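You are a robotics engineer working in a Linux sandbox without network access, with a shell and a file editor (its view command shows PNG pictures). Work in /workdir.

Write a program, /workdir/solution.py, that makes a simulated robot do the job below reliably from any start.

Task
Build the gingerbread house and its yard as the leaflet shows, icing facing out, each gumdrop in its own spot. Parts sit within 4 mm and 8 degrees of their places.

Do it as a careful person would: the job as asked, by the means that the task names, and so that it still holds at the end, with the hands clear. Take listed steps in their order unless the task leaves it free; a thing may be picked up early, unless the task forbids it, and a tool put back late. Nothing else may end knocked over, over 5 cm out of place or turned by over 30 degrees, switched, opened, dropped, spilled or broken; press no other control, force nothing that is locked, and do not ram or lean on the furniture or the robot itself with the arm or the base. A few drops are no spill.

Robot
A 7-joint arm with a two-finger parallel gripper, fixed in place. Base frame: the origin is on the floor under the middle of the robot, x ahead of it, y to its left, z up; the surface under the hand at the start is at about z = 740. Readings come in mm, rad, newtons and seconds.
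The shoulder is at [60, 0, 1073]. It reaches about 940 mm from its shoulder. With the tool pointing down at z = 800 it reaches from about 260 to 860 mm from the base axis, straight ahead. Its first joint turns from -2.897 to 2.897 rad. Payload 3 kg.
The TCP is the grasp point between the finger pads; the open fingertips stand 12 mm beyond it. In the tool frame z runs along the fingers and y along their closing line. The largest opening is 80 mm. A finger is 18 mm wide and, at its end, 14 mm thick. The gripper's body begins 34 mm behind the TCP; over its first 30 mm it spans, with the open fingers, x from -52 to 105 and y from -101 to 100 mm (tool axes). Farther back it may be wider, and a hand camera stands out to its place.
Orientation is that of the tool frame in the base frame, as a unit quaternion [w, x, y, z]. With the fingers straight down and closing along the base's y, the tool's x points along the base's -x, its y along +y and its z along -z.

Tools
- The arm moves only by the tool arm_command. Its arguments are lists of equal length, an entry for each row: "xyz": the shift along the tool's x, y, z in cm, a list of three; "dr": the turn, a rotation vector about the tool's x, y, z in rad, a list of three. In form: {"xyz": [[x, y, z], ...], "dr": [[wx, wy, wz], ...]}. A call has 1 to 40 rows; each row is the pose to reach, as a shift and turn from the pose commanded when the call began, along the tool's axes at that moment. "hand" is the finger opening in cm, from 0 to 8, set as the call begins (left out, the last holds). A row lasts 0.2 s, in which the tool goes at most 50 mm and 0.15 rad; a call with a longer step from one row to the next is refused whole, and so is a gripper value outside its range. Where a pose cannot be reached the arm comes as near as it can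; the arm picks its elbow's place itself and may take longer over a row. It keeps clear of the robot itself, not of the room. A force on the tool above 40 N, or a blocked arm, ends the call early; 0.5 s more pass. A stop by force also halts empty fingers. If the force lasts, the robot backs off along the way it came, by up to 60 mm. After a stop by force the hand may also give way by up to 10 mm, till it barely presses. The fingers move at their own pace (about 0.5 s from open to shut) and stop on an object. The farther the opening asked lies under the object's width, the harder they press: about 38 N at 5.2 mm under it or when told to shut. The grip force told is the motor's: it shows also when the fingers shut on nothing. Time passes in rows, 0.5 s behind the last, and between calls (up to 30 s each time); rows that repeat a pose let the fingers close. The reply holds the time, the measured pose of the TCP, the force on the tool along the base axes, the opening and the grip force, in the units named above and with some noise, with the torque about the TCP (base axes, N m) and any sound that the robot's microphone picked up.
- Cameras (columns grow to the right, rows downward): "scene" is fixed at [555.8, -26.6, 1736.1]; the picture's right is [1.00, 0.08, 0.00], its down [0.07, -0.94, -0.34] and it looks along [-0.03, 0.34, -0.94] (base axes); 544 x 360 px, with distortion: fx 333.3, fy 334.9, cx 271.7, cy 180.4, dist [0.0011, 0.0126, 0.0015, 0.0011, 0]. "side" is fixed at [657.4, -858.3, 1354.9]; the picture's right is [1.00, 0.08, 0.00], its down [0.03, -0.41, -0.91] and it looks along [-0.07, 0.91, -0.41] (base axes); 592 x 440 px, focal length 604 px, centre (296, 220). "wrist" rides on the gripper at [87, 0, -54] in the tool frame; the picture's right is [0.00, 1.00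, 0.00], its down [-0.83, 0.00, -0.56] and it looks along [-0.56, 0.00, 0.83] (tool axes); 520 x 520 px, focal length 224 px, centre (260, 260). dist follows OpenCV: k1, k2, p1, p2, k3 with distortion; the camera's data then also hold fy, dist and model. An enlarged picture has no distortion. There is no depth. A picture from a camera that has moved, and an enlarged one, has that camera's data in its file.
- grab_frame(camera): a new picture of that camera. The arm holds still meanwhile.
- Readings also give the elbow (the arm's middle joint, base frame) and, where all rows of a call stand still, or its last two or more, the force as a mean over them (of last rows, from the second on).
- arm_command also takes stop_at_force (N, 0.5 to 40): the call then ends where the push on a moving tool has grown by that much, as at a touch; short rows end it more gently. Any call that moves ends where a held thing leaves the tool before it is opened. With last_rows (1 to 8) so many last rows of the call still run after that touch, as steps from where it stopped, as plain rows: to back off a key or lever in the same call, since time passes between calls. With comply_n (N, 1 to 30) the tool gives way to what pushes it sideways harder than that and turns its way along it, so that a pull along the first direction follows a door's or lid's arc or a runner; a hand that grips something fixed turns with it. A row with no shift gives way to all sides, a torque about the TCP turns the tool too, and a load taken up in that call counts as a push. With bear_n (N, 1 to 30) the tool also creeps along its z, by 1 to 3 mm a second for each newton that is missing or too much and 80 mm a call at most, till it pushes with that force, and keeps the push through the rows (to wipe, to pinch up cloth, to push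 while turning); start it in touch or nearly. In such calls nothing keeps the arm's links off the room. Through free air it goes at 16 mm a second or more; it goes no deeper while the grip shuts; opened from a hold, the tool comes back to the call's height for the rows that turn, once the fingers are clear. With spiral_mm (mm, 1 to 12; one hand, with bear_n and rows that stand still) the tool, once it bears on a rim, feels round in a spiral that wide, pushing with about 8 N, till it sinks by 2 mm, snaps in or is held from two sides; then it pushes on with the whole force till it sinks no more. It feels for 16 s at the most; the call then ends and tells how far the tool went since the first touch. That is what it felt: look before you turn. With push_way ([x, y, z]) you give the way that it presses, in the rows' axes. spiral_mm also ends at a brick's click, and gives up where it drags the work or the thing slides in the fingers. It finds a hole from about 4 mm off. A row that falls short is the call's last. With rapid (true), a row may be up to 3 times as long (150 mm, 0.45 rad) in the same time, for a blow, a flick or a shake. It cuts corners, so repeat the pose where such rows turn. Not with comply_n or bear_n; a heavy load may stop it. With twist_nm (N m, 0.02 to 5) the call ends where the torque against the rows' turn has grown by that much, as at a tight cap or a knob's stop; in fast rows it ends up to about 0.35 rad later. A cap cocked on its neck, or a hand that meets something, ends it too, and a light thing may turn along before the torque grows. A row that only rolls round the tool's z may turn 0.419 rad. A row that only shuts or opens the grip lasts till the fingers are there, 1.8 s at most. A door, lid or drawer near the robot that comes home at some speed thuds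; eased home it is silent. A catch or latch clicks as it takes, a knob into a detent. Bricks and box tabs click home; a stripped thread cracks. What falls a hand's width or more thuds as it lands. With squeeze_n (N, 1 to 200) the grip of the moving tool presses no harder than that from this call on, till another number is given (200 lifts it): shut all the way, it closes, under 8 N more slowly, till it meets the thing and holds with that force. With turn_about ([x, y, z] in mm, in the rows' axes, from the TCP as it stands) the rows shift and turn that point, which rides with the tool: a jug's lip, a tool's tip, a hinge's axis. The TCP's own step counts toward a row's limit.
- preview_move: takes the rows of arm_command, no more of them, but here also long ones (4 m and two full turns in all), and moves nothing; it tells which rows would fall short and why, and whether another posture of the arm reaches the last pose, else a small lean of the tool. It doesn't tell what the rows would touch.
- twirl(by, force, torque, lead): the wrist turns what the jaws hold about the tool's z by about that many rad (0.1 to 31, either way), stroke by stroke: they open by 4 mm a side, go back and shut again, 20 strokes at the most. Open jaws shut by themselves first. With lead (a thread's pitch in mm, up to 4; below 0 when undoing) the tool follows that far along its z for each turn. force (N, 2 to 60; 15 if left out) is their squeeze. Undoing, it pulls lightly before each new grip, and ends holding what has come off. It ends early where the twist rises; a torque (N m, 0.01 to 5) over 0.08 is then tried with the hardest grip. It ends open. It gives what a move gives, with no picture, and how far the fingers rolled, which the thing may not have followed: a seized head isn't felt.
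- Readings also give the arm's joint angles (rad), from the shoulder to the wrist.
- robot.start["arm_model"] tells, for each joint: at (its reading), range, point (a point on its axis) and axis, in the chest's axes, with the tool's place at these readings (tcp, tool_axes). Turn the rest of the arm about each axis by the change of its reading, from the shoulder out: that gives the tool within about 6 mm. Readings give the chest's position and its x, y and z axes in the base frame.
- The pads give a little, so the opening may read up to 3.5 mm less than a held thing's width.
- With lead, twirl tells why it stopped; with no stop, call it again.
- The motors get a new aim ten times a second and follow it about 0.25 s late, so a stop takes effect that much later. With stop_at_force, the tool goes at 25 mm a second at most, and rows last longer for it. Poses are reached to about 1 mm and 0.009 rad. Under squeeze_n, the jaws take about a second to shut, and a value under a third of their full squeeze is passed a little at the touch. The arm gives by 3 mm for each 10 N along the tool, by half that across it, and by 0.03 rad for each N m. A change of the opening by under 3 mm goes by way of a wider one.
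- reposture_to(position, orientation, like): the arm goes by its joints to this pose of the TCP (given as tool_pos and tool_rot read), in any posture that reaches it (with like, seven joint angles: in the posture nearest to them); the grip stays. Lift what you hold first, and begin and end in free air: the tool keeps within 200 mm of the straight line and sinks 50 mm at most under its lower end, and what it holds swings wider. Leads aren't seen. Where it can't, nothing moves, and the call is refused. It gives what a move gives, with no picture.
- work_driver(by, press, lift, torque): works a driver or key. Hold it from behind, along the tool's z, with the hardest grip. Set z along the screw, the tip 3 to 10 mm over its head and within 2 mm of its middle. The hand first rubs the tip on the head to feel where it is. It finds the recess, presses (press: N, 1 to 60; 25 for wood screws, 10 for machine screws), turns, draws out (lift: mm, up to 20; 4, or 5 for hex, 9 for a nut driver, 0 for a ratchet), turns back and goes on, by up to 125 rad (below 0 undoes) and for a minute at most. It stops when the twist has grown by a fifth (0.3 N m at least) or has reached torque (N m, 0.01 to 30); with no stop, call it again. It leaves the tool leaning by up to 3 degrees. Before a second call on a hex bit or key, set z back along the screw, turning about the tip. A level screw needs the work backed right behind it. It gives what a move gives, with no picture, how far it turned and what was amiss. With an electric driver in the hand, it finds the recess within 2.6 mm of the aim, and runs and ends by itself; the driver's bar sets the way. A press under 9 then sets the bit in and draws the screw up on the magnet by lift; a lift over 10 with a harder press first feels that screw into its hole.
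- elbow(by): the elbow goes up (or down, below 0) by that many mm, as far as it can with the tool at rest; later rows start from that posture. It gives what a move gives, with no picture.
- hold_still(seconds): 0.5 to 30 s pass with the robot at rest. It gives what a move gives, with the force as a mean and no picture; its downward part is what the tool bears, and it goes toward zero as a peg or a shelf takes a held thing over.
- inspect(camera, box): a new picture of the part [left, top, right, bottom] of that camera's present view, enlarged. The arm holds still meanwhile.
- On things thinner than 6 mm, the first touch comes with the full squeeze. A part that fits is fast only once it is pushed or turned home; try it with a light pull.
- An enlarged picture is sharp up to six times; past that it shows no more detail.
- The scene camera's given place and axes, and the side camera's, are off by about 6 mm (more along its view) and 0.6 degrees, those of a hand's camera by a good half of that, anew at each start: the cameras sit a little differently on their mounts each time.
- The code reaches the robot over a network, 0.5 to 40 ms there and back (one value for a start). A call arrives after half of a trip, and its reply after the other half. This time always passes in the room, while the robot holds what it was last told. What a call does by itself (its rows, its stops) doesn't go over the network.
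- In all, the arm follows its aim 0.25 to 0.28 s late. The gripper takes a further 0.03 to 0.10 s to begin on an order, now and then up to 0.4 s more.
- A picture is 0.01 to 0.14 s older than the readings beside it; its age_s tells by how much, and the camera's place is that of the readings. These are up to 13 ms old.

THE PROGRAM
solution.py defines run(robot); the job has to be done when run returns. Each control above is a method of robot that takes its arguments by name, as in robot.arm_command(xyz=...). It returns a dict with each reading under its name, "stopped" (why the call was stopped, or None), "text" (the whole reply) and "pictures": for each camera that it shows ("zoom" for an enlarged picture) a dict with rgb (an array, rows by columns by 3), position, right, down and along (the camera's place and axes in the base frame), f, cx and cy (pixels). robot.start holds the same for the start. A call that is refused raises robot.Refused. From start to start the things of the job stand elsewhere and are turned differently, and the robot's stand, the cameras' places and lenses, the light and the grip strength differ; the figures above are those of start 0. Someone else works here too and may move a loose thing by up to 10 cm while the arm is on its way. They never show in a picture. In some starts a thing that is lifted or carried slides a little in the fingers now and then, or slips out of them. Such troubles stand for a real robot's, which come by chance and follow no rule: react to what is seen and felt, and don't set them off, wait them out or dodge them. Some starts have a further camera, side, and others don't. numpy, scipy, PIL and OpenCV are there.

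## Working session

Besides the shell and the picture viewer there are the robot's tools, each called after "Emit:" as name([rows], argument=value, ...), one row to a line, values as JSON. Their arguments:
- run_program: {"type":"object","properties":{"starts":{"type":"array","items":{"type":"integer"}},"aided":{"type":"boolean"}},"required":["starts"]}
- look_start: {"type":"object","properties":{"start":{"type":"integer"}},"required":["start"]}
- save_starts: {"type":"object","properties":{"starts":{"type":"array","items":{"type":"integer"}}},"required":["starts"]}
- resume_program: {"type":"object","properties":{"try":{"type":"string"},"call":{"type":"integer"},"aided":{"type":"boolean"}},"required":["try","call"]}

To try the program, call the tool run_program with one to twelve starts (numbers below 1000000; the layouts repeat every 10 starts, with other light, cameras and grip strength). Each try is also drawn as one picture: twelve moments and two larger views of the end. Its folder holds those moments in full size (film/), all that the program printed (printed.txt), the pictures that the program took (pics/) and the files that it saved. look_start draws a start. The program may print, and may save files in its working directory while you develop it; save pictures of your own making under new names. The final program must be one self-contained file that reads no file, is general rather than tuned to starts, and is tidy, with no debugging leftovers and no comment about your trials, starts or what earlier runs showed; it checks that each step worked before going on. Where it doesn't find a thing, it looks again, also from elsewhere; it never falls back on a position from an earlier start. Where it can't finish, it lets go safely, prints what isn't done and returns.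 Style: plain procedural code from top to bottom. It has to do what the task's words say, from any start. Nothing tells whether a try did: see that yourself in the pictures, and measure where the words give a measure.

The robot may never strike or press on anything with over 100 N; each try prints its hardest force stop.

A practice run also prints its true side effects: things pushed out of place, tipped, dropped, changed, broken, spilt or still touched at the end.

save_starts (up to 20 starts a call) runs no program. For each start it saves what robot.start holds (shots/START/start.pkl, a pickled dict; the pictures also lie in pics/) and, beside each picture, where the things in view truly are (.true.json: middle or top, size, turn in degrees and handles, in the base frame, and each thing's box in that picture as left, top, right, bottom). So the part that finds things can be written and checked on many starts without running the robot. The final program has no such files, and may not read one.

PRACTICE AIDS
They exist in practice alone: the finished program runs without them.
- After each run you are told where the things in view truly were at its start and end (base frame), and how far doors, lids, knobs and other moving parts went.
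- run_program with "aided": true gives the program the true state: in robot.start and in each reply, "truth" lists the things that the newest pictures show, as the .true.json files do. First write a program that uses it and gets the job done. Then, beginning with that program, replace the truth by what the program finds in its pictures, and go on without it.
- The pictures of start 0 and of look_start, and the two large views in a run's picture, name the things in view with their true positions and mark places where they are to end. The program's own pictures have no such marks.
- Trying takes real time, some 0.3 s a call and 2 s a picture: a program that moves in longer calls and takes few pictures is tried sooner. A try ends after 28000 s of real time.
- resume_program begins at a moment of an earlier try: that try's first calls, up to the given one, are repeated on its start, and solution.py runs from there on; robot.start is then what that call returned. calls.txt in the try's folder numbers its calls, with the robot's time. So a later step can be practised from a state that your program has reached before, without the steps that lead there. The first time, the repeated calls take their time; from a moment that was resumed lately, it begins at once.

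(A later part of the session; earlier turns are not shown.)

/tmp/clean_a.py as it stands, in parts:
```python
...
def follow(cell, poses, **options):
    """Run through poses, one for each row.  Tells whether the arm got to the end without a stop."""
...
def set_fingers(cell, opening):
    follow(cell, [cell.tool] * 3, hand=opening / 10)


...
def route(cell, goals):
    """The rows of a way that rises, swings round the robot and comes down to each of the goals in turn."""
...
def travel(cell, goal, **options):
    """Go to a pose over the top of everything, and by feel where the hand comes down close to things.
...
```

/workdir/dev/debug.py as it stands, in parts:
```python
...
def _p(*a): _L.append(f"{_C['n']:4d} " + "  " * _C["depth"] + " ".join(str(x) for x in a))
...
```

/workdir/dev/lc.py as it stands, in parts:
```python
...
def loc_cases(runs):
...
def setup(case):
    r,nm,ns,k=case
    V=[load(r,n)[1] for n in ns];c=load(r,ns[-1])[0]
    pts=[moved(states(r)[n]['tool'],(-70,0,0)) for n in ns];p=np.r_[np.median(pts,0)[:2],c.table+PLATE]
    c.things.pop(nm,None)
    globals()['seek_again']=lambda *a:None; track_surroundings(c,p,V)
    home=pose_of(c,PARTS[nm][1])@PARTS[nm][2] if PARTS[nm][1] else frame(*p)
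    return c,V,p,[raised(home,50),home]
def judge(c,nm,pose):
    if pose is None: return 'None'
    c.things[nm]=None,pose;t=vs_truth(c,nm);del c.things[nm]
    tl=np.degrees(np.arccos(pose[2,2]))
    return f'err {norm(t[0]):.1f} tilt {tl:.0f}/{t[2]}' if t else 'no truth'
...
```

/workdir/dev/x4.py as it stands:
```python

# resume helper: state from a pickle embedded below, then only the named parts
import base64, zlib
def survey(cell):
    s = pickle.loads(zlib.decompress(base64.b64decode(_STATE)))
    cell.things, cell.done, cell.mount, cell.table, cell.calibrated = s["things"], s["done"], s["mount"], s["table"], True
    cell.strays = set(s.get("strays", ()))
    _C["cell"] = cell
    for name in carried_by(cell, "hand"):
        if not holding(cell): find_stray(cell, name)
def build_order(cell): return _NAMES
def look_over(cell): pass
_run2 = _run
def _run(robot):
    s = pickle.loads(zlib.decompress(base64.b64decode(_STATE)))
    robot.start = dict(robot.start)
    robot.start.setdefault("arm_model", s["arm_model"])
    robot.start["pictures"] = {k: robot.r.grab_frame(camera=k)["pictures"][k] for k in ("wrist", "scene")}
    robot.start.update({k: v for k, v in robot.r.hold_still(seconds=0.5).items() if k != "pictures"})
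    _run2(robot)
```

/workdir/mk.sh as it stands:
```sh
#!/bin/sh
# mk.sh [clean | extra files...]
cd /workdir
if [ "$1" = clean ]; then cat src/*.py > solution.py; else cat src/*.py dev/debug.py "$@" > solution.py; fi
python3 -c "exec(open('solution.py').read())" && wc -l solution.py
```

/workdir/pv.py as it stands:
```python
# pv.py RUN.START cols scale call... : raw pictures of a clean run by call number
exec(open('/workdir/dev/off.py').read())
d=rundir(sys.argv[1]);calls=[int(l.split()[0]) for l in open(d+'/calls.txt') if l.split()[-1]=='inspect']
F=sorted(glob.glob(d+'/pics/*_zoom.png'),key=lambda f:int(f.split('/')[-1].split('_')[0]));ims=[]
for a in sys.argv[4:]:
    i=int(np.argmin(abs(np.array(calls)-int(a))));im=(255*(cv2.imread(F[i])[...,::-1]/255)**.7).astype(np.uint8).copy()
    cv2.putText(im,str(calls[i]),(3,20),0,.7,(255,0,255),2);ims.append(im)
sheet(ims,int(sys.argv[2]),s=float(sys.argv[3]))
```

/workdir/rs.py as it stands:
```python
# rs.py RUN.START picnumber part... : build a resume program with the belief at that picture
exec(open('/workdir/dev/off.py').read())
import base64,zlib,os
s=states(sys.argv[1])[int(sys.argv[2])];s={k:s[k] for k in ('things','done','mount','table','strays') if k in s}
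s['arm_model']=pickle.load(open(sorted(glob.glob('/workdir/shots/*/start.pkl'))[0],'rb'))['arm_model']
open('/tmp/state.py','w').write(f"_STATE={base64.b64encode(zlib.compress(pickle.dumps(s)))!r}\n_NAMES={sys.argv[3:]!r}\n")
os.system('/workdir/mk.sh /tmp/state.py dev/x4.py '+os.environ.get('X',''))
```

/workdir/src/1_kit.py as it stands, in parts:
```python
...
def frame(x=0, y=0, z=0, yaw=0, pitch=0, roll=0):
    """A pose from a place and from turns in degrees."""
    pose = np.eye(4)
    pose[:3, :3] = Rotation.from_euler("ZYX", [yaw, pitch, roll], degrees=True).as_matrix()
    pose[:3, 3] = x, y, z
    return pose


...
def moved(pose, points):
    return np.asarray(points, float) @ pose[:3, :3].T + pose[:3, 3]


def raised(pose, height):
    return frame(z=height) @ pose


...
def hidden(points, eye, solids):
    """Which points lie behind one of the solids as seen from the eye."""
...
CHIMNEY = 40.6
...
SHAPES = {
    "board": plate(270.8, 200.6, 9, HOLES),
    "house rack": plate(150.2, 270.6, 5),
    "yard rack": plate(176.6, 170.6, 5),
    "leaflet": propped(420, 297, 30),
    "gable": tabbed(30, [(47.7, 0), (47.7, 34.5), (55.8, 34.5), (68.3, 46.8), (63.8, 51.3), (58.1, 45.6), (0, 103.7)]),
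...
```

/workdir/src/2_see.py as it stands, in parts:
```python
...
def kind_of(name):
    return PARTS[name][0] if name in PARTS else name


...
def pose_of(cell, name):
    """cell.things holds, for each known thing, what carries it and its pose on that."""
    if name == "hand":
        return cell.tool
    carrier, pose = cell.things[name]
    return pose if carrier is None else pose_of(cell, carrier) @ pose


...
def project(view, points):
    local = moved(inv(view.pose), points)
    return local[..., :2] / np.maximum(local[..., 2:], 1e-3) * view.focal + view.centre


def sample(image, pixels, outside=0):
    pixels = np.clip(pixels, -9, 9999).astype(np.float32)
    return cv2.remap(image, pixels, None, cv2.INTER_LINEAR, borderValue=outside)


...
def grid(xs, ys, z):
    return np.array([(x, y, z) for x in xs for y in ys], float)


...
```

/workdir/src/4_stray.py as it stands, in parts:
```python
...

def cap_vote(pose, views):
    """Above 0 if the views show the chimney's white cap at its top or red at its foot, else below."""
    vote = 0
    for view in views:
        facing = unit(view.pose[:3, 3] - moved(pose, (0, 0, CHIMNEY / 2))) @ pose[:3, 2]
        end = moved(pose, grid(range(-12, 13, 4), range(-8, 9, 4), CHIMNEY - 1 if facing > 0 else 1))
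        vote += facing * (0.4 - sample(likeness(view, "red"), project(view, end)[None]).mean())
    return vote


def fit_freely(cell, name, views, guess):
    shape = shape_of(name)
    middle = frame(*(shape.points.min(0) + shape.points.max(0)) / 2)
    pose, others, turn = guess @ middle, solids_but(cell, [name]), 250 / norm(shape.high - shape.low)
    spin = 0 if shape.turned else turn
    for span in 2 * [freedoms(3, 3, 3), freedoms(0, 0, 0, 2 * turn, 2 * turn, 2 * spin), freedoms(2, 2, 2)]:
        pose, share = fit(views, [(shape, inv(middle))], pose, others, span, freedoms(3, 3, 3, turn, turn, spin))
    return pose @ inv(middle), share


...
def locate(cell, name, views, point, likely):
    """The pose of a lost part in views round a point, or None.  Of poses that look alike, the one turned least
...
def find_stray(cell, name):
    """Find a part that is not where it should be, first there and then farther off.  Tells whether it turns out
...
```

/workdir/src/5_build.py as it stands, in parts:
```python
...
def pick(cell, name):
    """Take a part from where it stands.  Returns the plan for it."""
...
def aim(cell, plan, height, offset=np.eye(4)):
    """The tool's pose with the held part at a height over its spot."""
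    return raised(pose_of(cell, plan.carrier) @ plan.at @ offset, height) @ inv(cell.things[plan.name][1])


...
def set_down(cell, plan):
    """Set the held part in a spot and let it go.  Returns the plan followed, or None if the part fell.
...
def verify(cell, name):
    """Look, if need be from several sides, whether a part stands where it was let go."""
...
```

View /workdir/v/m.png

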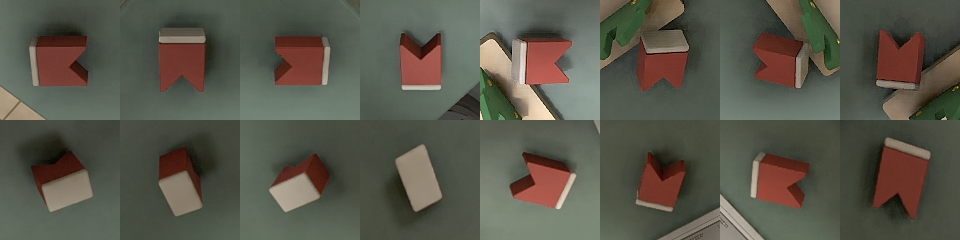

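```bash
cd /workdir && python3 - <<'E'
p='src/4_stray.py';s=open(p).read()
a=s.index('def cap_vote');b=s.index('def fit_freely')
s=s[:a]+'''def cap_vote(pose, views):
    """Above 0 if the chimney looks redder round its feet than round its top, where the white cap belongs."""
    vote = 0
    for view, (z, sign) in itertools.product(views, ((2.5, 1), (CHIMNEY - 2.5, -1))):
        points = moved(pose, np.vstack([grid((-13, 13), (-10.8, 10.8), z), grid((-15.8, 15.8), (-5, 5), z)]))
        shown = ~hidden(points, view.pose[:3, 3], [(SHAPES["chimney"], pose)])
        red, green, _ = np.log(sample(view.rgb, project(view, points)[None])[0] + 4).T
        vote += sign * (red - green - 0.5) @ shown
    return vote


'''+s[b:]
open(p,'w').write(s)
E
cat > /tmp/t3.py <<'E'
src=open('/workdir/dev/lc.py').read().split("if __name")[0];exec(src)
for case in [x for x in loc_cases([int(a) for a in sys.argv[1:]]) if x[1]=='chimney']:
    c,V,p,likely=setup(case);pose=locate(c,'chimney',V,p,likely)
    if pose is None: print(case,None);continue
    F=[fit_freely(c,'chimney',V,pose@frame(z=20.3,pitch=a)@frame(z=-20.3)) for a in (0,180,90,270)]
    print(case[0],judge(c,'chimney',pose),[f'share {s:.2f} vote {cap_vote(q,V):.1f}' for q,s in F])
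E
OMP_NUM_THREADS=1 python3 /tmp/t3.py 20 21 25
python3 lg.py 32.109 306 314 | grep -E "INHAND|set_down"
cat > /tmp/keep.py <<'E'

def build_order(cell): return _NAMES
E
python3 rs.py 32.109 $(python3 lg.py 32.109 306 316 | grep INHAND | head -1 | cut -d' ' -f1) chimney
```

```text
20.20 err 0.4 tilt 90/90 ['share 0.90 vote 11.6', 'share 0.67 vote -11.7', 'share 0.32 vote 13.1', 'share 0.34 vote 9.9']
20.21 err 0.4 tilt 74/73 ['share 0.81 vote 11.3', 'share 0.65 vote -11.5', 'share 0.31 vote -13.4', 'share 0.30 vote 5.8']
20.24 err 0.3 tilt 0/0 ['share 0.87 vote 9.5', 'share 0.65 vote -9.8', 'share 0.44 vote 0.9', 'share 0.42 vote -2.9']
('20.24', 'chimney', [527, 529, 531, 533], 0) None
('20.24', 'chimney', [536, 540, 542, 544], 1) None
25.53 err 0.2 tilt 0/0 ['share 0.83 vote 7.4', 'share 0.62 vote -8.6', 'share 0.41 vote 8.4', 'share 0.47 vote -2.8']
25.61 err 1.2 tilt 89/90 ['share 0.76 vote 14.3', 'share 0.60 vote -13.3', 'share 0.34 vote -14.6', 'share 0.36 vote 13.8']
314 >set_down chimney 
1730 solution.py
```

Emit:
resume_program(try="031_start109", call=315, aided=true)

```text
start 109: the program ran to its end; ended at 492 s after 5 calls; force stops 0; side effects: none; picture: runs/033_start109/film.png
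truly, at the start (base frame, mm): snow board middle [528.0, 238.0, 748.0], turned 146.0 degrees; side wall cookie middle [301.0, 389.0, 778.0], turned -45.0 degrees; gable cookie middle [432.0, 518.0, 803.0], turned -45.0 degrees; roof cookie middle [367.0, 454.0, 786.0], turned -45.0 degrees; fence cookie middle [764.0, 62.0, 766.0], turned -21.0 degrees; peppermint stick middle [833.0, 100.0, 776.0], turned -21.0 degrees; side wall cookie middle [334.0, 421.0, 778.0], turned -45.0 degrees; gable cookie middle [465.0, 551.0, 803.0], turned -45.0 degrees; roof cookie middle [399.0, 486.0, 786.0], turned -45.0 degrees; fence cookie middle [848.0, 29.0, 766.0], turned -21.0 degrees; peppermint stick middle [879.0, 82.0, 776.0], turned -21.0 degrees; door cookie middle [781.0, 120.0, 773.0], turned -21.0 degrees; forked tree cookie middle [808.0, 174.0, 783.0], turned -21.0 degrees; pointed tree cookie middle [892.0, 141.0, 790.0], turned -21.0 degrees; candy chimney middle [647.0, -58.0, 760.0], turned 39.0 degrees; red gumdrop middle [610.0, 13.0, 751.0], turned 51.0 degrees
truly, at the end (base frame, mm): snow board middle [528.0, 238.0, 748.0], turned 146.0 degrees; side wall cookie middle [570.0, 168.0, 778.0], turned 56.0 degrees; gable cookie middle [559.0, 230.0, 803.0], turned 146.0 degrees; roof cookie middle [507.0, 209.0, 833.0], turned -124.0 degrees; fence cookie middle [765.0, 62.0, 766.0], turned -21.0 degrees; peppermint stick middle [833.0, 100.0, 776.0], turned -21.0 degrees; side wall cookie middle [497.0, 217.0, 778.0], turned -124.0 degrees; gable cookie middle [508.0, 155.0, 803.0], turned -34.0 degrees; roof cookie middle [560.0, 175.0, 833.0], turned 56.0 degrees; fence cookie middle [849.0, 29.0, 766.0], turned -21.0 degrees; peppermint stick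 middle [880.0, 82.0, 776.0], turned -21.0 degrees; door cookie middle [564.0, 238.0, 773.0], turned 146.0 degrees; forked tree cookie middle [808.0, 174.0, 783.0], turned -21.0 degrees; pointed tree cookie middle [892.0, 141.0, 790.0], turned -21.0 degrees; candy chimney middle [647.0, -57.0, 760.0], turned 39.0 degrees; red gumdrop middle [653.0, 213.0, 761.0], turned 77.0 degrees
       ~~~~~~~~~~^^^^^^^^^^^^
  File "solution.py", line 770, in members_of
    return [(shape_of(name), np.eye(4))] + [(shape_of(part), cell.things[part][1]) for part in carried_by(cell, name)]
             ~~~~~~~~^^^^^^
  File "solution.py", line 298, in shape_of
    return SHAPES[kind_of(name)]
           ~~~~~~^^^^^^^^^^^^^^^
KeyError: 'hand'

real 3 cpu 0
```

```bash
cd /workdir && python3 lg.py 33.109 0 10; python3 lg.py 32.109 305 316; sed -n 305,316p runs/032_start109/calls.txt | tr '\n' ';'; python3 pv.py 31.109 4 0.6 311 316 322 333
```

```text
0 >pick chimney
1 <choose chimney cost 0.0 grip [0. 0. 32. 0. 0. 180.] board 0.0 True
2 . 20 [532.8 193.2 949.5] F [0.2 -0.3 0.2] w 35.4 {h3.6} T[232.7 -144.5 -179.3] 0
305 . reposture_to [513.1 203.5 1030.5] F [0.3 0.5 -0.3] w 11.1 {'position': [513.0 203.30000000000004 1030.5251707053444] 'orientation': [2.7241300840053245e-17 0.8955880999400847 0.4448842043113117 -5.4838954
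306 <choose chimney cost 0.2 grip [0. 0. 32. 180. 0. 180.] board 0.0 True
307 . 35 [645.8 -58.4 832.3] F [-0.2 -0.4 0.8] w 36.5 {h3.6}
308 fit chimney 1 [0.25 -0.16 -0.13] share 0.91 
309 . 2 [646.6 -57.6 814.4] F [0.7 0.7 -0.2] w 36.5
310 . 12 [647.6 -58.3 772.4] F [0.4 0.5 0.3] w 36.5 {s5}
312 <settle True [-0.02 0.58 -0.07 -0.08 0.22 -0.05] n=2
313 . 3 [646.5 -57.4 772.5] F [0.2 -0.5 0.1] w 21.9 {h0.0} 
314 . 10 [645.8 -57.6 832.6] F [-0.2 1.0 -2.0] w 21.9 T[0.5 0.3 0.2] 0
314 >set_down chimney 
315 INHAND [-0.17 0. -0.11 -0. -0.78 0. ] best share 0.96 fits 4
316 . 26 [534.1 192.2 934.6] F [0.0 0.0 -0.2] w 21.9 T[-0.2 0.3 -0.9] 1
305 466.1 s reposture_to;306 466.3 s preview_move;307 473.9 s arm_command;308 473.9 s inspect;309 474.8 s arm_command;310 477.8 s arm_command;311 478.7 s arm_command;312 479.6 s arm_command;313 480.9 s arm_command;314 483.4 s arm_command;315 483.5 s inspect;316 489.2 s arm_command;
```

View /workdir/v/m.png

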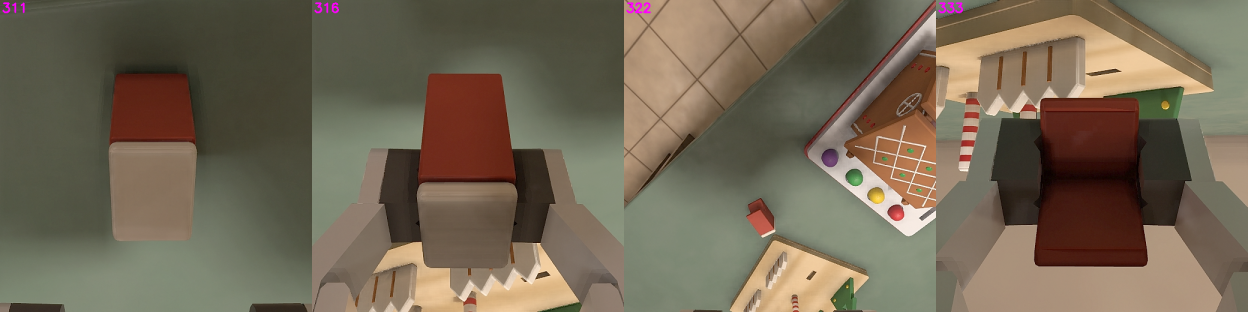

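Emit:
resume_program(try="031_start109", call=318, aided=true)

```text
start 109: the program ran to its end; ended at 502 s after 5 calls; force stops 0; side effects: none; picture: runs/034_start109/film.png
truly, at the start (base frame, mm): snow board middle [528.0, 238.0, 748.0], turned 146.0 degrees; side wall cookie middle [301.0, 389.0, 778.0], turned -45.0 degrees; gable cookie middle [432.0, 518.0, 803.0], turned -45.0 degrees; roof cookie middle [367.0, 454.0, 786.0], turned -45.0 degrees; fence cookie middle [764.0, 62.0, 766.0], turned -21.0 degrees; peppermint stick middle [833.0, 100.0, 776.0], turned -21.0 degrees; side wall cookie middle [334.0, 421.0, 778.0], turned -45.0 degrees; gable cookie middle [465.0, 551.0, 803.0], turned -45.0 degrees; roof cookie middle [399.0, 486.0, 786.0], turned -45.0 degrees; fence cookie middle [848.0, 29.0, 766.0], turned -21.0 degrees; peppermint stick middle [879.0, 82.0, 776.0], turned -21.0 degrees; door cookie middle [781.0, 120.0, 773.0], turned -21.0 degrees; forked tree cookie middle [808.0, 174.0, 783.0], turned -21.0 degrees; pointed tree cookie middle [892.0, 141.0, 790.0], turned -21.0 degrees; candy chimney middle [647.0, -58.0, 760.0], turned 39.0 degrees; red gumdrop middle [610.0, 13.0, 751.0], turned 51.0 degrees
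truly, at the end (base frame, mm): snow board middle [528.0, 238.0, 748.0], turned 146.0 degrees; side wall cookie middle [570.0, 168.0, 778.0], turned 56.0 degrees; gable cookie middle [559.0, 230.0, 803.0], turned 146.0 degrees; roof cookie middle [507.0, 209.0, 833.0], turned -124.0 degrees; fence cookie middle [765.0, 62.0, 766.0], turned -21.0 degrees; peppermint stick middle [833.0, 100.0, 776.0], turned -21.0 degrees; gable cookie middle [508.0, 155.0, 803.0], turned -34.0 degrees; roof cookie middle [560.0, 175.0, 833.0], turned 56.0 degrees; fence cookie middle [849.0, 29.0, 766.0], turned -21.0 degrees; peppermint stick middle [880.0, 82.0, 776.0], turned -21.0 degrees; door cookie middle [564.0, 238.0, 773.0], turned 146.0 degrees; forked tree cookie middle [808.0, 174.0, 783.0], turned -21.0 degrees; pointed tree cookie middle [892.0, 141.0, 790.0], turned -21.0 degrees; candy chimney middle [534.0, 193.0, 877.0], turned 146.0 degrees; red gumdrop middle [653.0, 213.0, 761.0], turned 77.0 degrees; yellow gumdrop middle [629.0, 179.0, 761.0], turned 39.0 degrees
       ~~~~~~~~~~^^^^^^^^^^^^
  File "solution.py", line 770, in members_of
    return [(shape_of(name), np.eye(4))] + [(shape_of(part), cell.things[part][1]) for part in carried_by(cell, name)]
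             ~~~~~~~~^^^^^^
  File "solution.py", line 298, in shape_of
    return SHAPES[kind_of(name)]
           ~~~~~~^^^^^^^^^^^^^^^
KeyError: 'hand'

real 4 cpu 0
```

```bash
cd /workdir && python3 lg.py 34.109 0 100 | grep -E "choose|locate|False|find_stray"
```

```text
1 <choose chimney cost 0.0 grip [0. 0. 32. 0. 0. 180.] board 0.0 True
```

```bash
cd /workdir && cat > dev/x8.py <<'E'

_install1 = install
def install(cell, name):
    r = np.random.default_rng(3); home = cell.tool.copy()
    for k in range(7):
        travel(cell, raised(home, r.uniform(30, 200)) @ frame(roll=r.normal() * 10, pitch=r.normal() * 20))
        set_fingers(cell, 60); set_fingers(cell, 0); _p("DROP", name)
        find_stray(cell, name)
        t = [t for t in _C["truth"] if "chimney" in t["name"]]
        o = [f"fell {t[0]['tilt'] if t else None}/{np.degrees(np.arccos(pose_of(cell, name)[2, 2].clip(-1, 1))):.0f}"]
        for _ in range(5):
            plan = pick(cell, name)
            if plan.final: break
            plan = set_down(cell, plan); o.append("regrip")
            if not (plan and verify(cell, name)): find_stray(cell, name); o.append("find")
        print(_C["n"], *o)
    set_down(cell, plan); print(verify(cell, name))
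E
X=dev/x8.py python3 rs.py 32.109 315 chimney
```

```text
1747 solution.py
```

Emit:
resume_program(try="031_start109", call=315, aided=true)

```text
start 109: the program ran to its end; ended at 832 s after 141 calls; force stops 0; side effects: none; picture: runs/035_start109/film.png
truly, at the start (base frame, mm): snow board middle [528.0, 238.0, 748.0], turned 146.0 degrees; side wall cookie middle [301.0, 389.0, 778.0], turned -45.0 degrees; gable cookie middle [432.0, 518.0, 803.0], turned -45.0 degrees; roof cookie middle [367.0, 454.0, 786.0], turned -45.0 degrees; fence cookie middle [764.0, 62.0, 766.0], turned -21.0 degrees; peppermint stick middle [833.0, 100.0, 776.0], turned -21.0 degrees; side wall cookie middle [334.0, 421.0, 778.0], turned -45.0 degrees; gable cookie middle [465.0, 551.0, 803.0], turned -45.0 degrees; roof cookie middle [399.0, 486.0, 786.0], turned -45.0 degrees; fence cookie middle [848.0, 29.0, 766.0], turned -21.0 degrees; peppermint stick middle [879.0, 82.0, 776.0], turned -21.0 degrees; door cookie middle [781.0, 120.0, 773.0], turned -21.0 degrees; forked tree cookie middle [808.0, 174.0, 783.0], turned -21.0 degrees; pointed tree cookie middle [892.0, 141.0, 790.0], turned -21.0 degrees; candy chimney middle [647.0, -58.0, 760.0], turned 39.0 degrees; red gumdrop middle [610.0, 13.0, 751.0], turned 51.0 degrees
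truly, at the end (base frame, mm): snow board middle [528.0, 238.0, 748.0], turned 146.0 degrees; gable cookie middle [559.0, 230.0, 803.0], turned 146.0 degrees; roof cookie middle [507.0, 210.0, 833.0], turned -124.0 degrees; fence cookie middle [765.0, 62.0, 766.0], turned -21.0 degrees; peppermint stick middle [833.0, 100.0, 776.0], turned -21.0 degrees; gable cookie middle [508.0, 155.0, 803.0], turned -34.0 degrees; roof cookie middle [560.0, 175.0, 833.0], turned 56.0 degrees; fence cookie middle [849.0, 29.0, 766.0], turned -21.0 degrees; peppermint stick middle [880.0, 82.0, 776.0], turned -21.0 degrees; forked tree cookie middle [808.0, 174.0, 783.0], turned -21.0 degrees; pointed tree cookie middle [892.0, 141.0, 790.0], turned -21.0 degrees; candy chimney middle [533.0, 192.0, 877.0], turned -34.0 degrees; red gumdrop middle [653.0, 213.0, 761.0], turned 77.0 degrees; yellow gumdrop middle [629.0, 179.0, 761.0], turned 39.0 degrees; green gumdrop middle [607.0, 145.0, 761.0], turned -14.0 degrees; purple gumdrop middle [585.0, 109.0, 761.0], turned -93.0 degrees
17 fell 90/90
34 fell 90/90
53 fell 90/90
71 fell 90/90
90 fell 90/90
108 fell 90/90
125 fell 90/90
True
The house and its yard are built.
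real 215 cpu 71
```

```bash
cd /workdir && grep -B3 "DROP" runs/035_start109/log.txt | grep "<travel" -c; python3 lg.py 35.109 0 200 | grep -B3 DROP | grep -v -E "h6|h0|DROP|--" | awk '{printf "%s ", $NF}'; echo; cat > dev/x9.py <<'E'

_pick0, _dropped = pick, set()
def pick(cell, name):
    if not hasattr(cell, "rng"): cell.rng = np.random.default_rng(int(cell.table * 1e4))
    r = cell.rng
    if _C["n"] > 1200: raise KeyboardInterrupt
    plan = _pick0(cell, name)
    if name not in _dropped and r.random() < {"gumdrop": .2, "wall": .1, "gable": .1, "roof": 0, "chimney": .1}.get(kind_of(name), .3):
        poses = route(cell, [aim(cell, plan, 130)])
        follow(cell, poses[:int(r.uniform(2, .6 * len(poses)))])
        set_fingers(cell, plan.width + 10); set_fingers(cell, 0); _p("DROP", name); print("DROP", _C["n"], name)
    _dropped.add(name)
    return plan
E
./mk.sh dev/x9.py
```

```text
7
27 56 44 66 81 64 90 
1721 solution.py
```

Emit:
run_program(starts=[80,81,82,83,84,85,86,87,88,89], aided=true)

```text
start 80: the program ran to its end; ended at 325 s after 169 calls; force stops 0; side effects: none; picture: runs/036_start80/film.png
truly, at the start (base frame, mm): snow board middle [526.0, 258.0, 748.0], turned -45.0 degrees; side wall cookie middle [306.0, 403.0, 778.0], turned -42.0 degrees; gable cookie middle [429.0, 540.0, 803.0], turned -42.0 degrees; roof cookie middle [367.0, 471.0, 786.0], turned -42.0 degrees; fence cookie middle [731.0, 181.0, 766.0], turned -50.0 degrees; peppermint stick middle [809.0, 181.0, 776.0], turned -50.0 degrees; side wall cookie middle [337.0, 437.0, 778.0], turned -42.0 degrees; gable cookie middle [460.0, 574.0, 803.0], turned -42.0 degrees; roof cookie middle [398.0, 505.0, 786.0], turned -42.0 degrees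; fence cookie middle [788.0, 112.0, 766.0], turned -50.0 degrees; peppermint stick middle [841.0, 143.0, 776.0], turned -50.0 degrees; door cookie middle [774.0, 224.0, 773.0], turned -50.0 degrees; forked tree cookie middle [823.0, 258.0, 783.0], turned -50.0 degrees; pointed tree cookie middle [881.0, 189.0, 790.0], turned -50.0 degrees; candy chimney middle [651.0, -42.0, 760.0], turned 79.0 degrees; red gumdrop middle [550.0, 46.0, 751.0], turned 13.0 degrees
truly, at the end (base frame, mm): snow board middle [526.0, 258.0, 748.0], turned -45.0 degrees; side wall cookie middle [498.0, 336.0, 778.0], turned -136.0 degrees; gable cookie middle [498.0, 272.0, 803.0], turned -45.0 degrees; roof cookie middle [368.0, 471.0, 786.0], turned -42.0 degrees; fence cookie middle [731.0, 181.0, 766.0], turned -50.0 degrees; peppermint stick middle [809.0, 181.0, 776.0], turned -50.0 degrees; side wall cookie middle [561.0, 272.0, 778.0], turned 45.0 degrees; gable cookie middle [562.0, 336.0, 803.0], turned 134.0 degrees; roof cookie middle [398.0, 505.0, 786.0], turned -42.0 degrees; fence cookie middle [789.0, 112.0, 766.0], turned -50.0 degrees; peppermint stick middle [841.0, 143.0, 776.0], turned -50.0 degrees; door cookie middle [778.0, 234.0, 759.0], turned -46.0 degrees; forked tree cookie middle [823.0, 258.0, 783.0], turned -50.0 degrees; pointed tree cookie middle [881.0, 189.0, 790.0], turned -50.0 degrees; candy chimney middle [651.0, -42.0, 760.0], turned 79.0 degrees; red gumdrop middle [550.0, 46.0, 751.0], turned 13.0 degrees
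DROP 142 door
Stopped: the door could not be picked up.  Not in place: door, purple gumdrop, green gumdrop, yellow gumdrop, red gumdrop, left roof, right roof, chimney, forked tree, pointed tree, left stick, right stick, left fence, right fence.
real 487 cpu 115

start 81: the program ran to its end; ended at 782 s after 482 calls; force stops 0; side effects: none; picture: runs/036_start81/film.png
truly, at the start (base frame, mm): snow board middle [258.0, 452.0, 748.0], turned 101.0 degrees; side wall cookie middle [-13.0, 429.0, 778.0], turned -11.0 degrees; gable cookie middle [23.0, 609.0, 803.0], turned -11.0 degrees; roof cookie middle [5.0, 519.0, 786.0], turned -11.0 degrees; fence cookie middle [459.0, 470.0, 766.0], turned 3.0 degrees; peppermint stick middle [506.0, 532.0, 776.0], turned 3.0 degrees; side wall cookie middle [-4.0, 474.0, 778.0], turned -11.0 degrees; gable cookie middle [32.0, 654.0, 803.0], turned -11.0 degrees; roof cookie middle [14.0, 564.0, 786.0], turned -11.0 degrees; fence cookie middle [549.0, 475.0, 766.0], turned 3.0 degrees; peppermint stick middle [556.0, 535.0, 776.0], turned 3.0 degrees; door cookie middle [451.0, 529.0, 773.0], turned 3.0 degrees; forked tree cookie middle [453.0, 589.0, 783.0], turned 3.0 degrees; pointed tree cookie middle [543.0, 594.0, 790.0], turned 3.0 degrees; candy chimney middle [458.0, 658.0, 760.0], turned -47.0 degrees; red gumdrop middle [679.0, 479.0, 751.0], turned -51.0 degrees
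truly, at the end (base frame, mm): snow board middle [258.0, 452.0, 748.0], turned 101.0 degrees; side wall cookie middle [237.0, 372.0, 778.0], turned 11.0 degrees; gable cookie middle [273.0, 424.0, 803.0], turned 101.0 degrees; roof cookie middle [223.0, 447.0, 833.0], turned -169.0 degrees; fence cookie middle [460.0, 470.0, 766.0], turned 3.0 degrees; peppermint stick middle [316.0, 401.0, 776.0], turned 40.0 degrees; side wall cookie middle [221.0, 460.0, 778.0], turned -170.0 degrees; gable cookie middle [185.0, 407.0, 803.0], turned -80.0 degrees; roof cookie middle [236.0, 385.0, 833.0], turned 11.0 degrees; fence cookie middle [549.0, 475.0, 766.0], turned 3.0 degrees; peppermint stick middle [384.0, 715.0, 745.0], turned -9.0 degrees; door cookie middle [284.0, 427.0, 773.0], turned 101.0 degrees; forked tree cookie middle [241.0, 539.0, 783.0], turned 101.0 degrees; pointed tree cookie middle [242.0, 539.0, 800.0], turned -169.0 degrees; candy chimney middle [230.0, 416.0, 877.0], turned -79.0 degrees; red gumdrop middle [327.0, 346.0, 761.0], turned 81.0 degrees
DROP 50 back gable
DROP 470 right stick
Stopped: the right stick could not be picked up.  Not in place: right stick, left fence, right fence.
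real 985 cpu 202

start 82: the program ran to its end; ended at 1493 s after 772 calls; force stops 0; side effects: none; picture: runs/036_start82/film.png
truly, at the start (base frame, mm): snow board middle [589.0, 262.0, 748.0], turned -115.0 degrees; side wall cookie middle [375.0, 403.0, 778.0], turned -43.0 degrees; gable cookie middle [502.0, 537.0, 803.0], turned -43.0 degrees; roof cookie middle [438.0, 470.0, 786.0], turned -43.0 degrees; fence cookie middle [765.0, 100.0, 766.0], turned -34.0 degrees; peppermint stick middle [840.0, 122.0, 776.0], turned -34.0 degrees; side wall cookie middle [407.0, 437.0, 778.0], turned -43.0 degrees; gable cookie middle [533.0, 570.0, 803.0], turned -43.0 degrees; roof cookie middle [470.0, 503.0, 786.0], turned -43.0 degrees; fence cookie middle [840.0, 50.0, 766.0], turned -34.0 degrees; peppermint stick middle [881.0, 94.0, 776.0], turned -34.0 degrees; door cookie middle [794.0, 153.0, 773.0], turned -34.0 degrees; forked tree cookie middle [831.0, 200.0, 783.0], turned -34.0 degrees; pointed tree cookie middle [906.0, 150.0, 790.0], turned -34.0 degrees; candy chimney middle [657.0, -55.0, 760.0], turned 157.0 degrees; red gumdrop middle [647.0, 28.0, 751.0], turned 79.0 degrees
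truly, at the end (base frame, mm): snow board middle [589.0, 262.0, 748.0], turned -115.0 degrees; side wall cookie middle [652.0, 314.0, 778.0], turned 155.0 degrees; gable cookie middle [592.0, 294.0, 803.0], turned -115.0 degrees; roof cookie middle [620.0, 245.0, 833.0], turned -25.0 degrees; fence cookie middle [547.0, 376.0, 766.0], turned -115.0 degrees; peppermint stick middle [572.0, 338.0, 776.0], turned -10.0 degrees; side wall cookie middle [614.0, 234.0, 778.0], turned -25.0 degrees; gable cookie middle [674.0, 255.0, 803.0], turned 65.0 degrees; roof cookie middle [647.0, 303.0, 833.0], turned 155.0 degrees; fence cookie middle [500.0, 276.0, 766.0], turned 65.0 degrees; peppermint stick middle [546.0, 281.0, 776.0], turned -55.0 degrees; door cookie middle [583.0, 298.0, 773.0], turned -115.0 degrees; forked tree cookie middle [551.0, 182.0, 783.0], turned -115.0 degrees; pointed tree cookie middle [551.0, 182.0, 800.0], turned -25.0 degrees; candy chimney middle [633.0, 274.0, 877.0], turned -115.0 degrees; red gumdrop middle [596.0, 390.0, 761.0], turned 117.0 degrees
DROP 92 left wall
DROP 420 red gumdrop
DROP 585 left stick
DROP 711 right fence
The house and its yard are built.
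real 1414 cpu 370

start 83: the program ran to its end; ended at 516 s after 277 calls; force stops 0; side effects: none; picture: runs/036_start83/film.png
truly, at the start (base frame, mm): snow board middle [535.0, 147.0, 748.0], turned -42.0 degrees; side wall cookie middle [274.0, 279.0, 778.0], turned -38.0 degrees; gable cookie middle [387.0, 424.0, 803.0], turned -38.0 degrees; roof cookie middle [330.0, 351.0, 786.0], turned -38.0 degrees; fence cookie middle [668.0, -9.0, 766.0], turned -44.0 degrees; peppermint stick middle [746.0, -2.0, 776.0], turned -44.0 degrees; side wall cookie middle [302.0, 315.0, 778.0], turned -38.0 degrees; gable cookie middle [415.0, 460.0, 803.0], turned -38.0 degrees; roof cookie middle [359.0, 387.0, 786.0], turned -38.0 degrees; fence cookie middle [732.0, -72.0, 766.0], turned -44.0 degrees; peppermint stick middle [781.0, -37.0, 776.0], turned -44.0 degrees; door cookie middle [707.0, 37.0, 773.0], turned -44.0 degrees; forked tree cookie middle [752.0, 76.0, 783.0], turned -44.0 degrees; pointed tree cookie middle [816.0, 13.0, 790.0], turned -44.0 degrees; candy chimney middle [865.0, -129.0, 760.0], turned -169.0 degrees; red gumdrop middle [522.0, -42.0, 751.0], turned -143.0 degrees
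truly, at the end (base frame, mm): snow board middle [535.0, 147.0, 748.0], turned -42.0 degrees; side wall cookie middle [504.0, 223.0, 778.0], turned -132.0 degrees; gable cookie middle [507.0, 160.0, 803.0], turned -42.0 degrees; roof cookie middle [308.0, 368.0, 786.0], turned -38.0 degrees; fence cookie middle [667.0, -9.0, 766.0], turned -44.0 degrees; peppermint stick middle [745.0, -1.0, 776.0], turned -44.0 degrees; side wall cookie middle [570.0, 164.0, 778.0], turned 48.0 degrees; gable cookie middle [568.0, 227.0, 803.0], turned 138.0 degrees; roof cookie middle [335.0, 405.0, 786.0], turned -38.0 degrees; fence cookie middle [732.0, -72.0, 766.0], turned -44.0 degrees; peppermint stick middle [781.0, -36.0, 776.0], turned -44.0 degrees; door cookie middle [499.0, 153.0, 773.0], turned -41.0 degrees; forked tree cookie middle [751.0, 76.0, 783.0], turned -44.0 degrees; pointed tree cookie middle [815.0, 14.0, 790.0], turned -44.0 degrees; candy chimney middle [865.0, -129.0, 760.0], turned -169.0 degrees; red gumdrop middle [522.0, -42.0, 751.0], turned -143.0 degrees
DROP 159 door
DROP 249 green gumdrop
Stopped: the green gumdrop could not be picked up.  Not in place: green gumdrop, yellow gumdrop, red gumdrop, left roof, right roof, chimney, forked tree, pointed tree, left stick, right stick, left fence, right fence.
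real 1005 cpu 290

start 84: the program ran to its end; ended at 774 s after 458 calls; force stops 0; side effects: none; picture: runs/036_start84/film.png
truly, at the start (base frame, mm): snow board middle [503.0, 248.0, 748.0], turned 61.0 degrees; side wall cookie middle [182.0, 315.0, 778.0], turned -47.0 degrees; gable cookie middle [317.0, 441.0, 803.0], turned -47.0 degrees; roof cookie middle [249.0, 378.0, 786.0], turned -47.0 degrees; fence cookie middle [549.0, -1.0, 766.0], turned -54.0 degrees; peppermint stick middle [627.0, -5.0, 776.0], turned -54.0 degrees; side wall cookie middle [216.0, 346.0, 778.0], turned -47.0 degrees; gable cookie middle [350.0, 472.0, 803.0], turned -47.0 degrees; roof cookie middle [283.0, 409.0, 786.0], turned -47.0 degrees; fence cookie middle [602.0, -73.0, 766.0], turned -54.0 degrees; peppermint stick middle [656.0, -46.0, 776.0], turned -54.0 degrees; door cookie middle [594.0, 39.0, 773.0], turned -54.0 degrees; forked tree cookie middle [645.0, 70.0, 783.0], turned -54.0 degrees; pointed tree cookie middle [699.0, -2.0, 790.0], turned -54.0 degrees; candy chimney middle [515.0, -103.0, 760.0], turned 130.0 degrees; red gumdrop middle [796.0, -215.0, 751.0], turned 31.0 degrees
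truly, at the end (base frame, mm): snow board middle [503.0, 248.0, 748.0], turned 61.0 degrees; side wall cookie middle [437.0, 199.0, 778.0], turned -29.0 degrees; gable cookie middle [498.0, 217.0, 803.0], turned 62.0 degrees; roof cookie middle [473.0, 267.0, 833.0], turned 151.0 degrees; fence cookie middle [549.0, -1.0, 766.0], turned -54.0 degrees; peppermint stick middle [627.0, -5.0, 776.0], turned -54.0 degrees; side wall cookie middle [480.0, 278.0, 778.0], turned 151.0 degrees; gable cookie middle [418.0, 260.0, 803.0], turned -118.0 degrees; roof cookie middle [443.0, 211.0, 833.0], turned -29.0 degrees; fence cookie middle [603.0, -73.0, 766.0], turned -54.0 degrees; peppermint stick middle [657.0, -46.0, 776.0], turned -54.0 degrees; door cookie middle [507.0, 212.0, 773.0], turned 61.0 degrees; forked tree cookie middle [705.0, 51.0, 765.0], turned 134.0 degrees; pointed tree cookie middle [699.0, -2.0, 790.0], turned -54.0 degrees; candy chimney middle [459.0, 238.0, 877.0], turned -119.0 degrees; red gumdrop middle [490.0, 121.0, 761.0], turned 153.0 degrees
DROP 95 left wall
DROP 313 yellow gumdrop
DROP 448 forked tree
Stopped: the forked tree could not be picked up.  Not in place: forked tree, pointed tree, left stick, right stick, left fence, right fence.
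real 795 cpu 140

start 85: the program ran to its end; ended at 876 s after 496 calls; force stops 0; side effects: none; picture: runs/036_start85/film.png
truly, at the start (base frame, mm): snow board middle [506.0, 257.0, 748.0], turned -46.0 degrees; side wall cookie middle [254.0, 366.0, 778.0], turned -46.0 degrees; gable cookie middle [385.0, 495.0, 803.0], turned -46.0 degrees; roof cookie middle [319.0, 431.0, 786.0], turned -46.0 degrees; fence cookie middle [654.0, 86.0, 766.0], turned -48.0 degrees; peppermint stick middle [732.0, 89.0, 776.0], turned -48.0 degrees; side wall cookie middle [286.0, 399.0, 778.0], turned -46.0 degrees; gable cookie middle [418.0, 527.0, 803.0], turned -46.0 degrees; roof cookie middle [352.0, 463.0, 786.0], turned -46.0 degrees; fence cookie middle [714.0, 19.0, 766.0], turned -48.0 degrees; peppermint stick middle [766.0, 52.0, 776.0], turned -48.0 degrees; door cookie middle [695.0, 130.0, 773.0], turned -48.0 degrees; forked tree cookie middle [743.0, 166.0, 783.0], turned -48.0 degrees; pointed tree cookie middle [804.0, 99.0, 790.0], turned -48.0 degrees; candy chimney middle [601.0, -118.0, 760.0], turned -150.0 degrees; red gumdrop middle [300.0, 207.0, 751.0], turned 5.0 degrees
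truly, at the end (base frame, mm): snow board middle [506.0, 257.0, 748.0], turned -46.0 degrees; side wall cookie middle [480.0, 335.0, 778.0], turned -137.0 degrees; gable cookie middle [478.0, 271.0, 803.0], turned -46.0 degrees; roof cookie middle [534.0, 280.0, 833.0], turned 44.0 degrees; fence cookie middle [540.0, 173.0, 776.0], turned -91.0 degrees; peppermint stick middle [430.0, 268.0, 776.0], turned 14.0 degrees; side wall cookie middle [542.0, 270.0, 778.0], turned 44.0 degrees; gable cookie middle [544.0, 334.0, 803.0], turned 134.0 degrees; roof cookie middle [488.0, 325.0, 833.0], turned -136.0 degrees; fence cookie middle [715.0, 19.0, 766.0], turned -48.0 degrees; peppermint stick middle [472.0, 224.0, 776.0], turned -121.0 degrees; door cookie middle [471.0, 264.0, 773.0], turned -46.0 degrees; forked tree cookie middle [567.0, 193.0, 783.0], turned -46.0 degrees; pointed tree cookie middle [568.0, 193.0, 800.0], turned 44.0 degrees; candy chimney middle [512.0, 303.0, 877.0], turned -46.0 degrees; red gumdrop middle [389.0, 309.0, 761.0], turned 109.0 degrees
DROP 419 right stick
DROP 486 left fence
Stopped: the left fence could not be picked up.  Not in place: left fence, right fence.
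real 1093 cpu 267

start 86: the program ran to its end; ended at 480 s after 273 calls; force stops 0; side effects: none; picture: runs/036_start86/film.png
truly, at the start (base frame, mm): snow board middle [487.0, 212.0, 748.0], turned -136.0 degrees; side wall cookie middle [295.0, 354.0, 778.0], turned -52.0 degrees; gable cookie middle [440.0, 468.0, 803.0], turned -52.0 degrees; roof cookie middle [367.0, 411.0, 786.0], turned -52.0 degrees; fence cookie middle [620.0, 22.0, 766.0], turned -75.0 degrees; peppermint stick middle [691.0, -11.0, 776.0], turned -75.0 degrees; side wall cookie middle [331.0, 383.0, 778.0], turned -52.0 degrees; gable cookie middle [476.0, 496.0, 803.0], turned -52.0 degrees; roof cookie middle [404.0, 440.0, 786.0], turned -52.0 degrees; fence cookie middle [643.0, -65.0, 766.0], turned -75.0 degrees; peppermint stick middle [704.0, -59.0, 776.0], turned -75.0 degrees; door cookie middle [677.0, 42.0, 773.0], turned -75.0 degrees; forked tree cookie middle [736.0, 53.0, 783.0], turned -75.0 degrees; pointed tree cookie middle [759.0, -34.0, 790.0], turned -75.0 degrees; candy chimney middle [481.0, 15.0, 760.0], turned -149.0 degrees; red gumdrop middle [888.0, 5.0, 751.0], turned 40.0 degrees
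truly, at the end (base frame, mm): snow board middle [487.0, 212.0, 748.0], turned -136.0 degrees; side wall cookie middle [564.0, 239.0, 778.0], turned 134.0 degrees; gable cookie middle [501.0, 240.0, 803.0], turned -136.0 degrees; roof cookie middle [368.0, 411.0, 786.0], turned -52.0 degrees; fence cookie middle [620.0, 22.0, 766.0], turned -75.0 degrees; peppermint stick middle [691.0, -11.0, 776.0], turned -75.0 degrees; side wall cookie middle [500.0, 176.0, 778.0], turned -46.0 degrees; gable cookie middle [564.0, 175.0, 803.0], turned 44.0 degrees; roof cookie middle [404.0, 439.0, 786.0], turned -52.0 degrees; fence cookie middle [643.0, -65.0, 766.0], turned -75.0 degrees; peppermint stick middle [704.0, -59.0, 776.0], turned -75.0 degrees; door cookie middle [494.0, 248.0, 773.0], turned -136.0 degrees; forked tree cookie middle [736.0, 53.0, 783.0], turned -76.0 degrees; pointed tree cookie middle [759.0, -34.0, 790.0], turned -75.0 degrees; candy chimney middle [481.0, 15.0, 760.0], turned -149.0 degrees; red gumdrop middle [888.0, 5.0, 751.0], turned 40.0 degrees
DROP 47 back gable
DROP 261 green gumdrop
Stopped: the green gumdrop could not be picked up.  Not in place: green gumdrop, yellow gumdrop, red gumdrop, left roof, right roof, chimney, forked tree, pointed tree, left stick, right stick, left fence, right fence.
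real 968 cpu 269

start 87: the program ran to its end; ended at 773 s after 434 calls; force stops 0; side effects: none; picture: runs/036_start87/film.png
truly, at the start (base frame, mm): snow board middle [243.0, 562.0, 748.0], turned 2.0 degrees; side wall cookie middle [-24.0, 403.0, 778.0], turned -5.0 degrees; gable cookie middle [-8.0, 587.0, 803.0], turned -5.0 degrees; roof cookie middle [-16.0, 495.0, 786.0], turned -5.0 degrees; fence cookie middle [499.0, 501.0, 766.0], turned 7.0 degrees; peppermint stick middle [541.0, 567.0, 776.0], turned 7.0 degrees; side wall cookie middle [-20.0, 449.0, 778.0], turned -5.0 degrees; gable cookie middle [-4.0, 633.0, 803.0], turned -5.0 degrees; roof cookie middle [-12.0, 541.0, 786.0], turned -5.0 degrees; fence cookie middle [588.0, 512.0, 766.0], turned 7.0 degrees; peppermint stick middle [590.0, 573.0, 776.0], turned 7.0 degrees; door cookie middle [486.0, 560.0, 773.0], turned 7.0 degrees; forked tree cookie middle [484.0, 620.0, 783.0], turned 7.0 degrees; pointed tree cookie middle [573.0, 631.0, 790.0], turned 7.0 degrees; candy chimney middle [323.0, 394.0, 760.0], turned 89.0 degrees; red gumdrop middle [568.0, 431.0, 751.0], turned -87.0 degrees
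truly, at the end (base frame, mm): snow board middle [243.0, 562.0, 748.0], turned 2.0 degrees; side wall cookie middle [168.0, 594.0, 778.0], turned -88.0 degrees; gable cookie middle [214.0, 551.0, 803.0], turned 2.0 degrees; roof cookie middle [244.0, 597.0, 833.0], turned 92.0 degrees; fence cookie middle [499.0, 500.0, 766.0], turned 7.0 degrees; peppermint stick middle [541.0, 566.0, 776.0], turned 7.0 degrees; side wall cookie middle [257.0, 597.0, 778.0], turned 93.0 degrees; gable cookie middle [210.0, 641.0, 803.0], turned -178.0 degrees; roof cookie middle [180.0, 594.0, 833.0], turned -88.0 degrees; fence cookie middle [588.0, 512.0, 766.0], turned 7.0 degrees; peppermint stick middle [591.0, 573.0, 776.0], turned 7.0 degrees; door cookie middle [214.0, 540.0, 773.0], turned 2.0 degrees; forked tree cookie middle [365.0, 583.0, 780.0], turned -145.0 degrees; pointed tree cookie middle [573.0, 631.0, 790.0], turned 7.0 degrees; candy chimney middle [212.0, 596.0, 877.0], turned -178.0 degrees; red gumdrop middle [128.0, 509.0, 761.0], turned -115.0 degrees
DROP 151 door
DROP 422 forked tree
Stopped: the forked tree could not be picked up.  Not in place: forked tree, pointed tree, left stick, right stick, left fence, right fence.
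real 985 cpu 213

start 88: the program ran to its end; ended at 604 s after 357 calls; force stops 0; side effects: none; picture: runs/036_start88/film.png
truly, at the start (base frame, mm): snow board middle [357.0, 573.0, 748.0], turned 93.0 degrees; side wall cookie middle [134.0, 334.0, 778.0], turned 3.0 degrees; gable cookie middle [125.0, 518.0, 803.0], turned 3.0 degrees; roof cookie middle [130.0, 426.0, 786.0], turned 3.0 degrees; fence cookie middle [544.0, 375.0, 766.0], turned -2.0 degrees; peppermint stick middle [596.0, 433.0, 776.0], turned -2.0 degrees; side wall cookie middle [132.0, 380.0, 778.0], turned 3.0 degrees; gable cookie middle [123.0, 564.0, 803.0], turned 3.0 degrees; roof cookie middle [127.0, 472.0, 786.0], turned 3.0 degrees; fence cookie middle [634.0, 371.0, 766.0], turned -2.0 degrees; peppermint stick middle [646.0, 431.0, 776.0], turned -2.0 degrees; door cookie middle [541.0, 435.0, 773.0], turned -2.0 degrees; forked tree cookie middle [549.0, 495.0, 783.0], turned -2.0 degrees; pointed tree cookie middle [639.0, 491.0, 790.0], turned -2.0 degrees; candy chimney middle [727.0, 392.0, 760.0], turned 27.0 degrees; red gumdrop middle [559.0, 577.0, 751.0], turned -12.0 degrees
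truly, at the end (base frame, mm): snow board middle [357.0, 573.0, 748.0], turned 93.0 degrees; side wall cookie middle [326.0, 497.0, 778.0], turned 3.0 degrees; gable cookie middle [369.0, 543.0, 803.0], turned 93.0 degrees; roof cookie middle [322.0, 572.0, 833.0], turned -177.0 degrees; fence cookie middle [544.0, 375.0, 766.0], turned -2.0 degrees; peppermint stick middle [596.0, 433.0, 776.0], turned -2.0 degrees; side wall cookie middle [322.0, 585.0, 778.0], turned -177.0 degrees; gable cookie middle [279.0, 538.0, 803.0], turned -87.0 degrees; roof cookie middle [326.0, 509.0, 833.0], turned 3.0 degrees; fence cookie middle [634.0, 371.0, 766.0], turned -3.0 degrees; peppermint stick middle [646.0, 431.0, 776.0], turned -2.0 degrees; door cookie middle [379.0, 544.0, 773.0], turned 93.0 degrees; forked tree cookie middle [549.0, 495.0, 783.0], turned -2.0 degrees; pointed tree cookie middle [639.0, 491.0, 790.0], turned -2.0 degrees; candy chimney middle [726.0, 377.0, 756.0], turned -58.0 degrees; red gumdrop middle [412.0, 457.0, 761.0], turned -159.0 degrees
DROP 189 purple gumdrop
DROP 347 chimney
Stopped: the chimney could not be picked up.  Not in place: chimney, forked tree, pointed tree, left stick, right stick, left fence, right fence.
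real 627 cpu 99

start 89: the program ran to its end; ended at 661 s after 335 calls; force stops 0; side effects: none; picture: runs/036_start89/film.png
truly, at the start (base frame, mm): snow board middle [528.0, 238.0, 748.0], turned 146.0 degrees; side wall cookie middle [301.0, 389.0, 778.0], turned -45.0 degrees; gable cookie middle [432.0, 518.0, 803.0], turned -45.0 degrees; roof cookie middle [367.0, 454.0, 786.0], turned -45.0 degrees; fence cookie middle [764.0, 62.0, 766.0], turned -21.0 degrees; peppermint stick middle [833.0, 100.0, 776.0], turned -21.0 degrees; side wall cookie middle [334.0, 421.0, 778.0], turned -45.0 degrees; gable cookie middle [465.0, 551.0, 803.0], turned -45.0 degrees; roof cookie middle [399.0, 486.0, 786.0], turned -45.0 degrees; fence cookie middle [848.0, 29.0, 766.0], turned -21.0 degrees; peppermint stick middle [879.0, 82.0, 776.0], turned -21.0 degrees; door cookie middle [781.0, 120.0, 773.0], turned -21.0 degrees; forked tree cookie middle [808.0, 174.0, 783.0], turned -21.0 degrees; pointed tree cookie middle [892.0, 141.0, 790.0], turned -21.0 degrees; candy chimney middle [647.0, -58.0, 760.0], turned 39.0 degrees; red gumdrop middle [610.0, 13.0, 751.0], turned 51.0 degrees
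truly, at the end (base frame, mm): snow board middle [528.0, 238.0, 748.0], turned 146.0 degrees; side wall cookie middle [570.0, 168.0, 778.0], turned 57.0 degrees; gable cookie middle [559.0, 230.0, 803.0], turned 146.0 degrees; roof cookie middle [367.0, 454.0, 786.0], turned -45.0 degrees; fence cookie middle [765.0, 62.0, 766.0], turned -21.0 degrees; peppermint stick middle [834.0, 99.0, 776.0], turned -21.0 degrees; side wall cookie middle [496.0, 217.0, 778.0], turned -123.0 degrees; gable cookie middle [508.0, 155.0, 803.0], turned -34.0 degrees; roof cookie middle [400.0, 487.0, 786.0], turned -45.0 degrees; fence cookie middle [849.0, 29.0, 766.0], turned -21.0 degrees; peppermint stick middle [880.0, 81.0, 776.0], turned -21.0 degrees; door cookie middle [564.0, 238.0, 773.0], turned 147.0 degrees; forked tree cookie middle [809.0, 173.0, 783.0], turned -21.0 degrees; pointed tree cookie middle [893.0, 141.0, 790.0], turned -21.0 degrees; candy chimney middle [647.0, -58.0, 760.0], turned 39.0 degrees; red gumdrop middle [610.0, 13.0, 751.0], turned 51.0 degrees
DROP 47 back gable
DROP 207 purple gumdrop
DROP 255 green gumdrop
Stopped: the green gumdrop is lost.  Not in place: green gumdrop, yellow gumdrop, red gumdrop, left roof, right roof, chimney, forked tree, pointed tree, left stick, right stick, left fence, right fence.
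real 599 cpu 107
```

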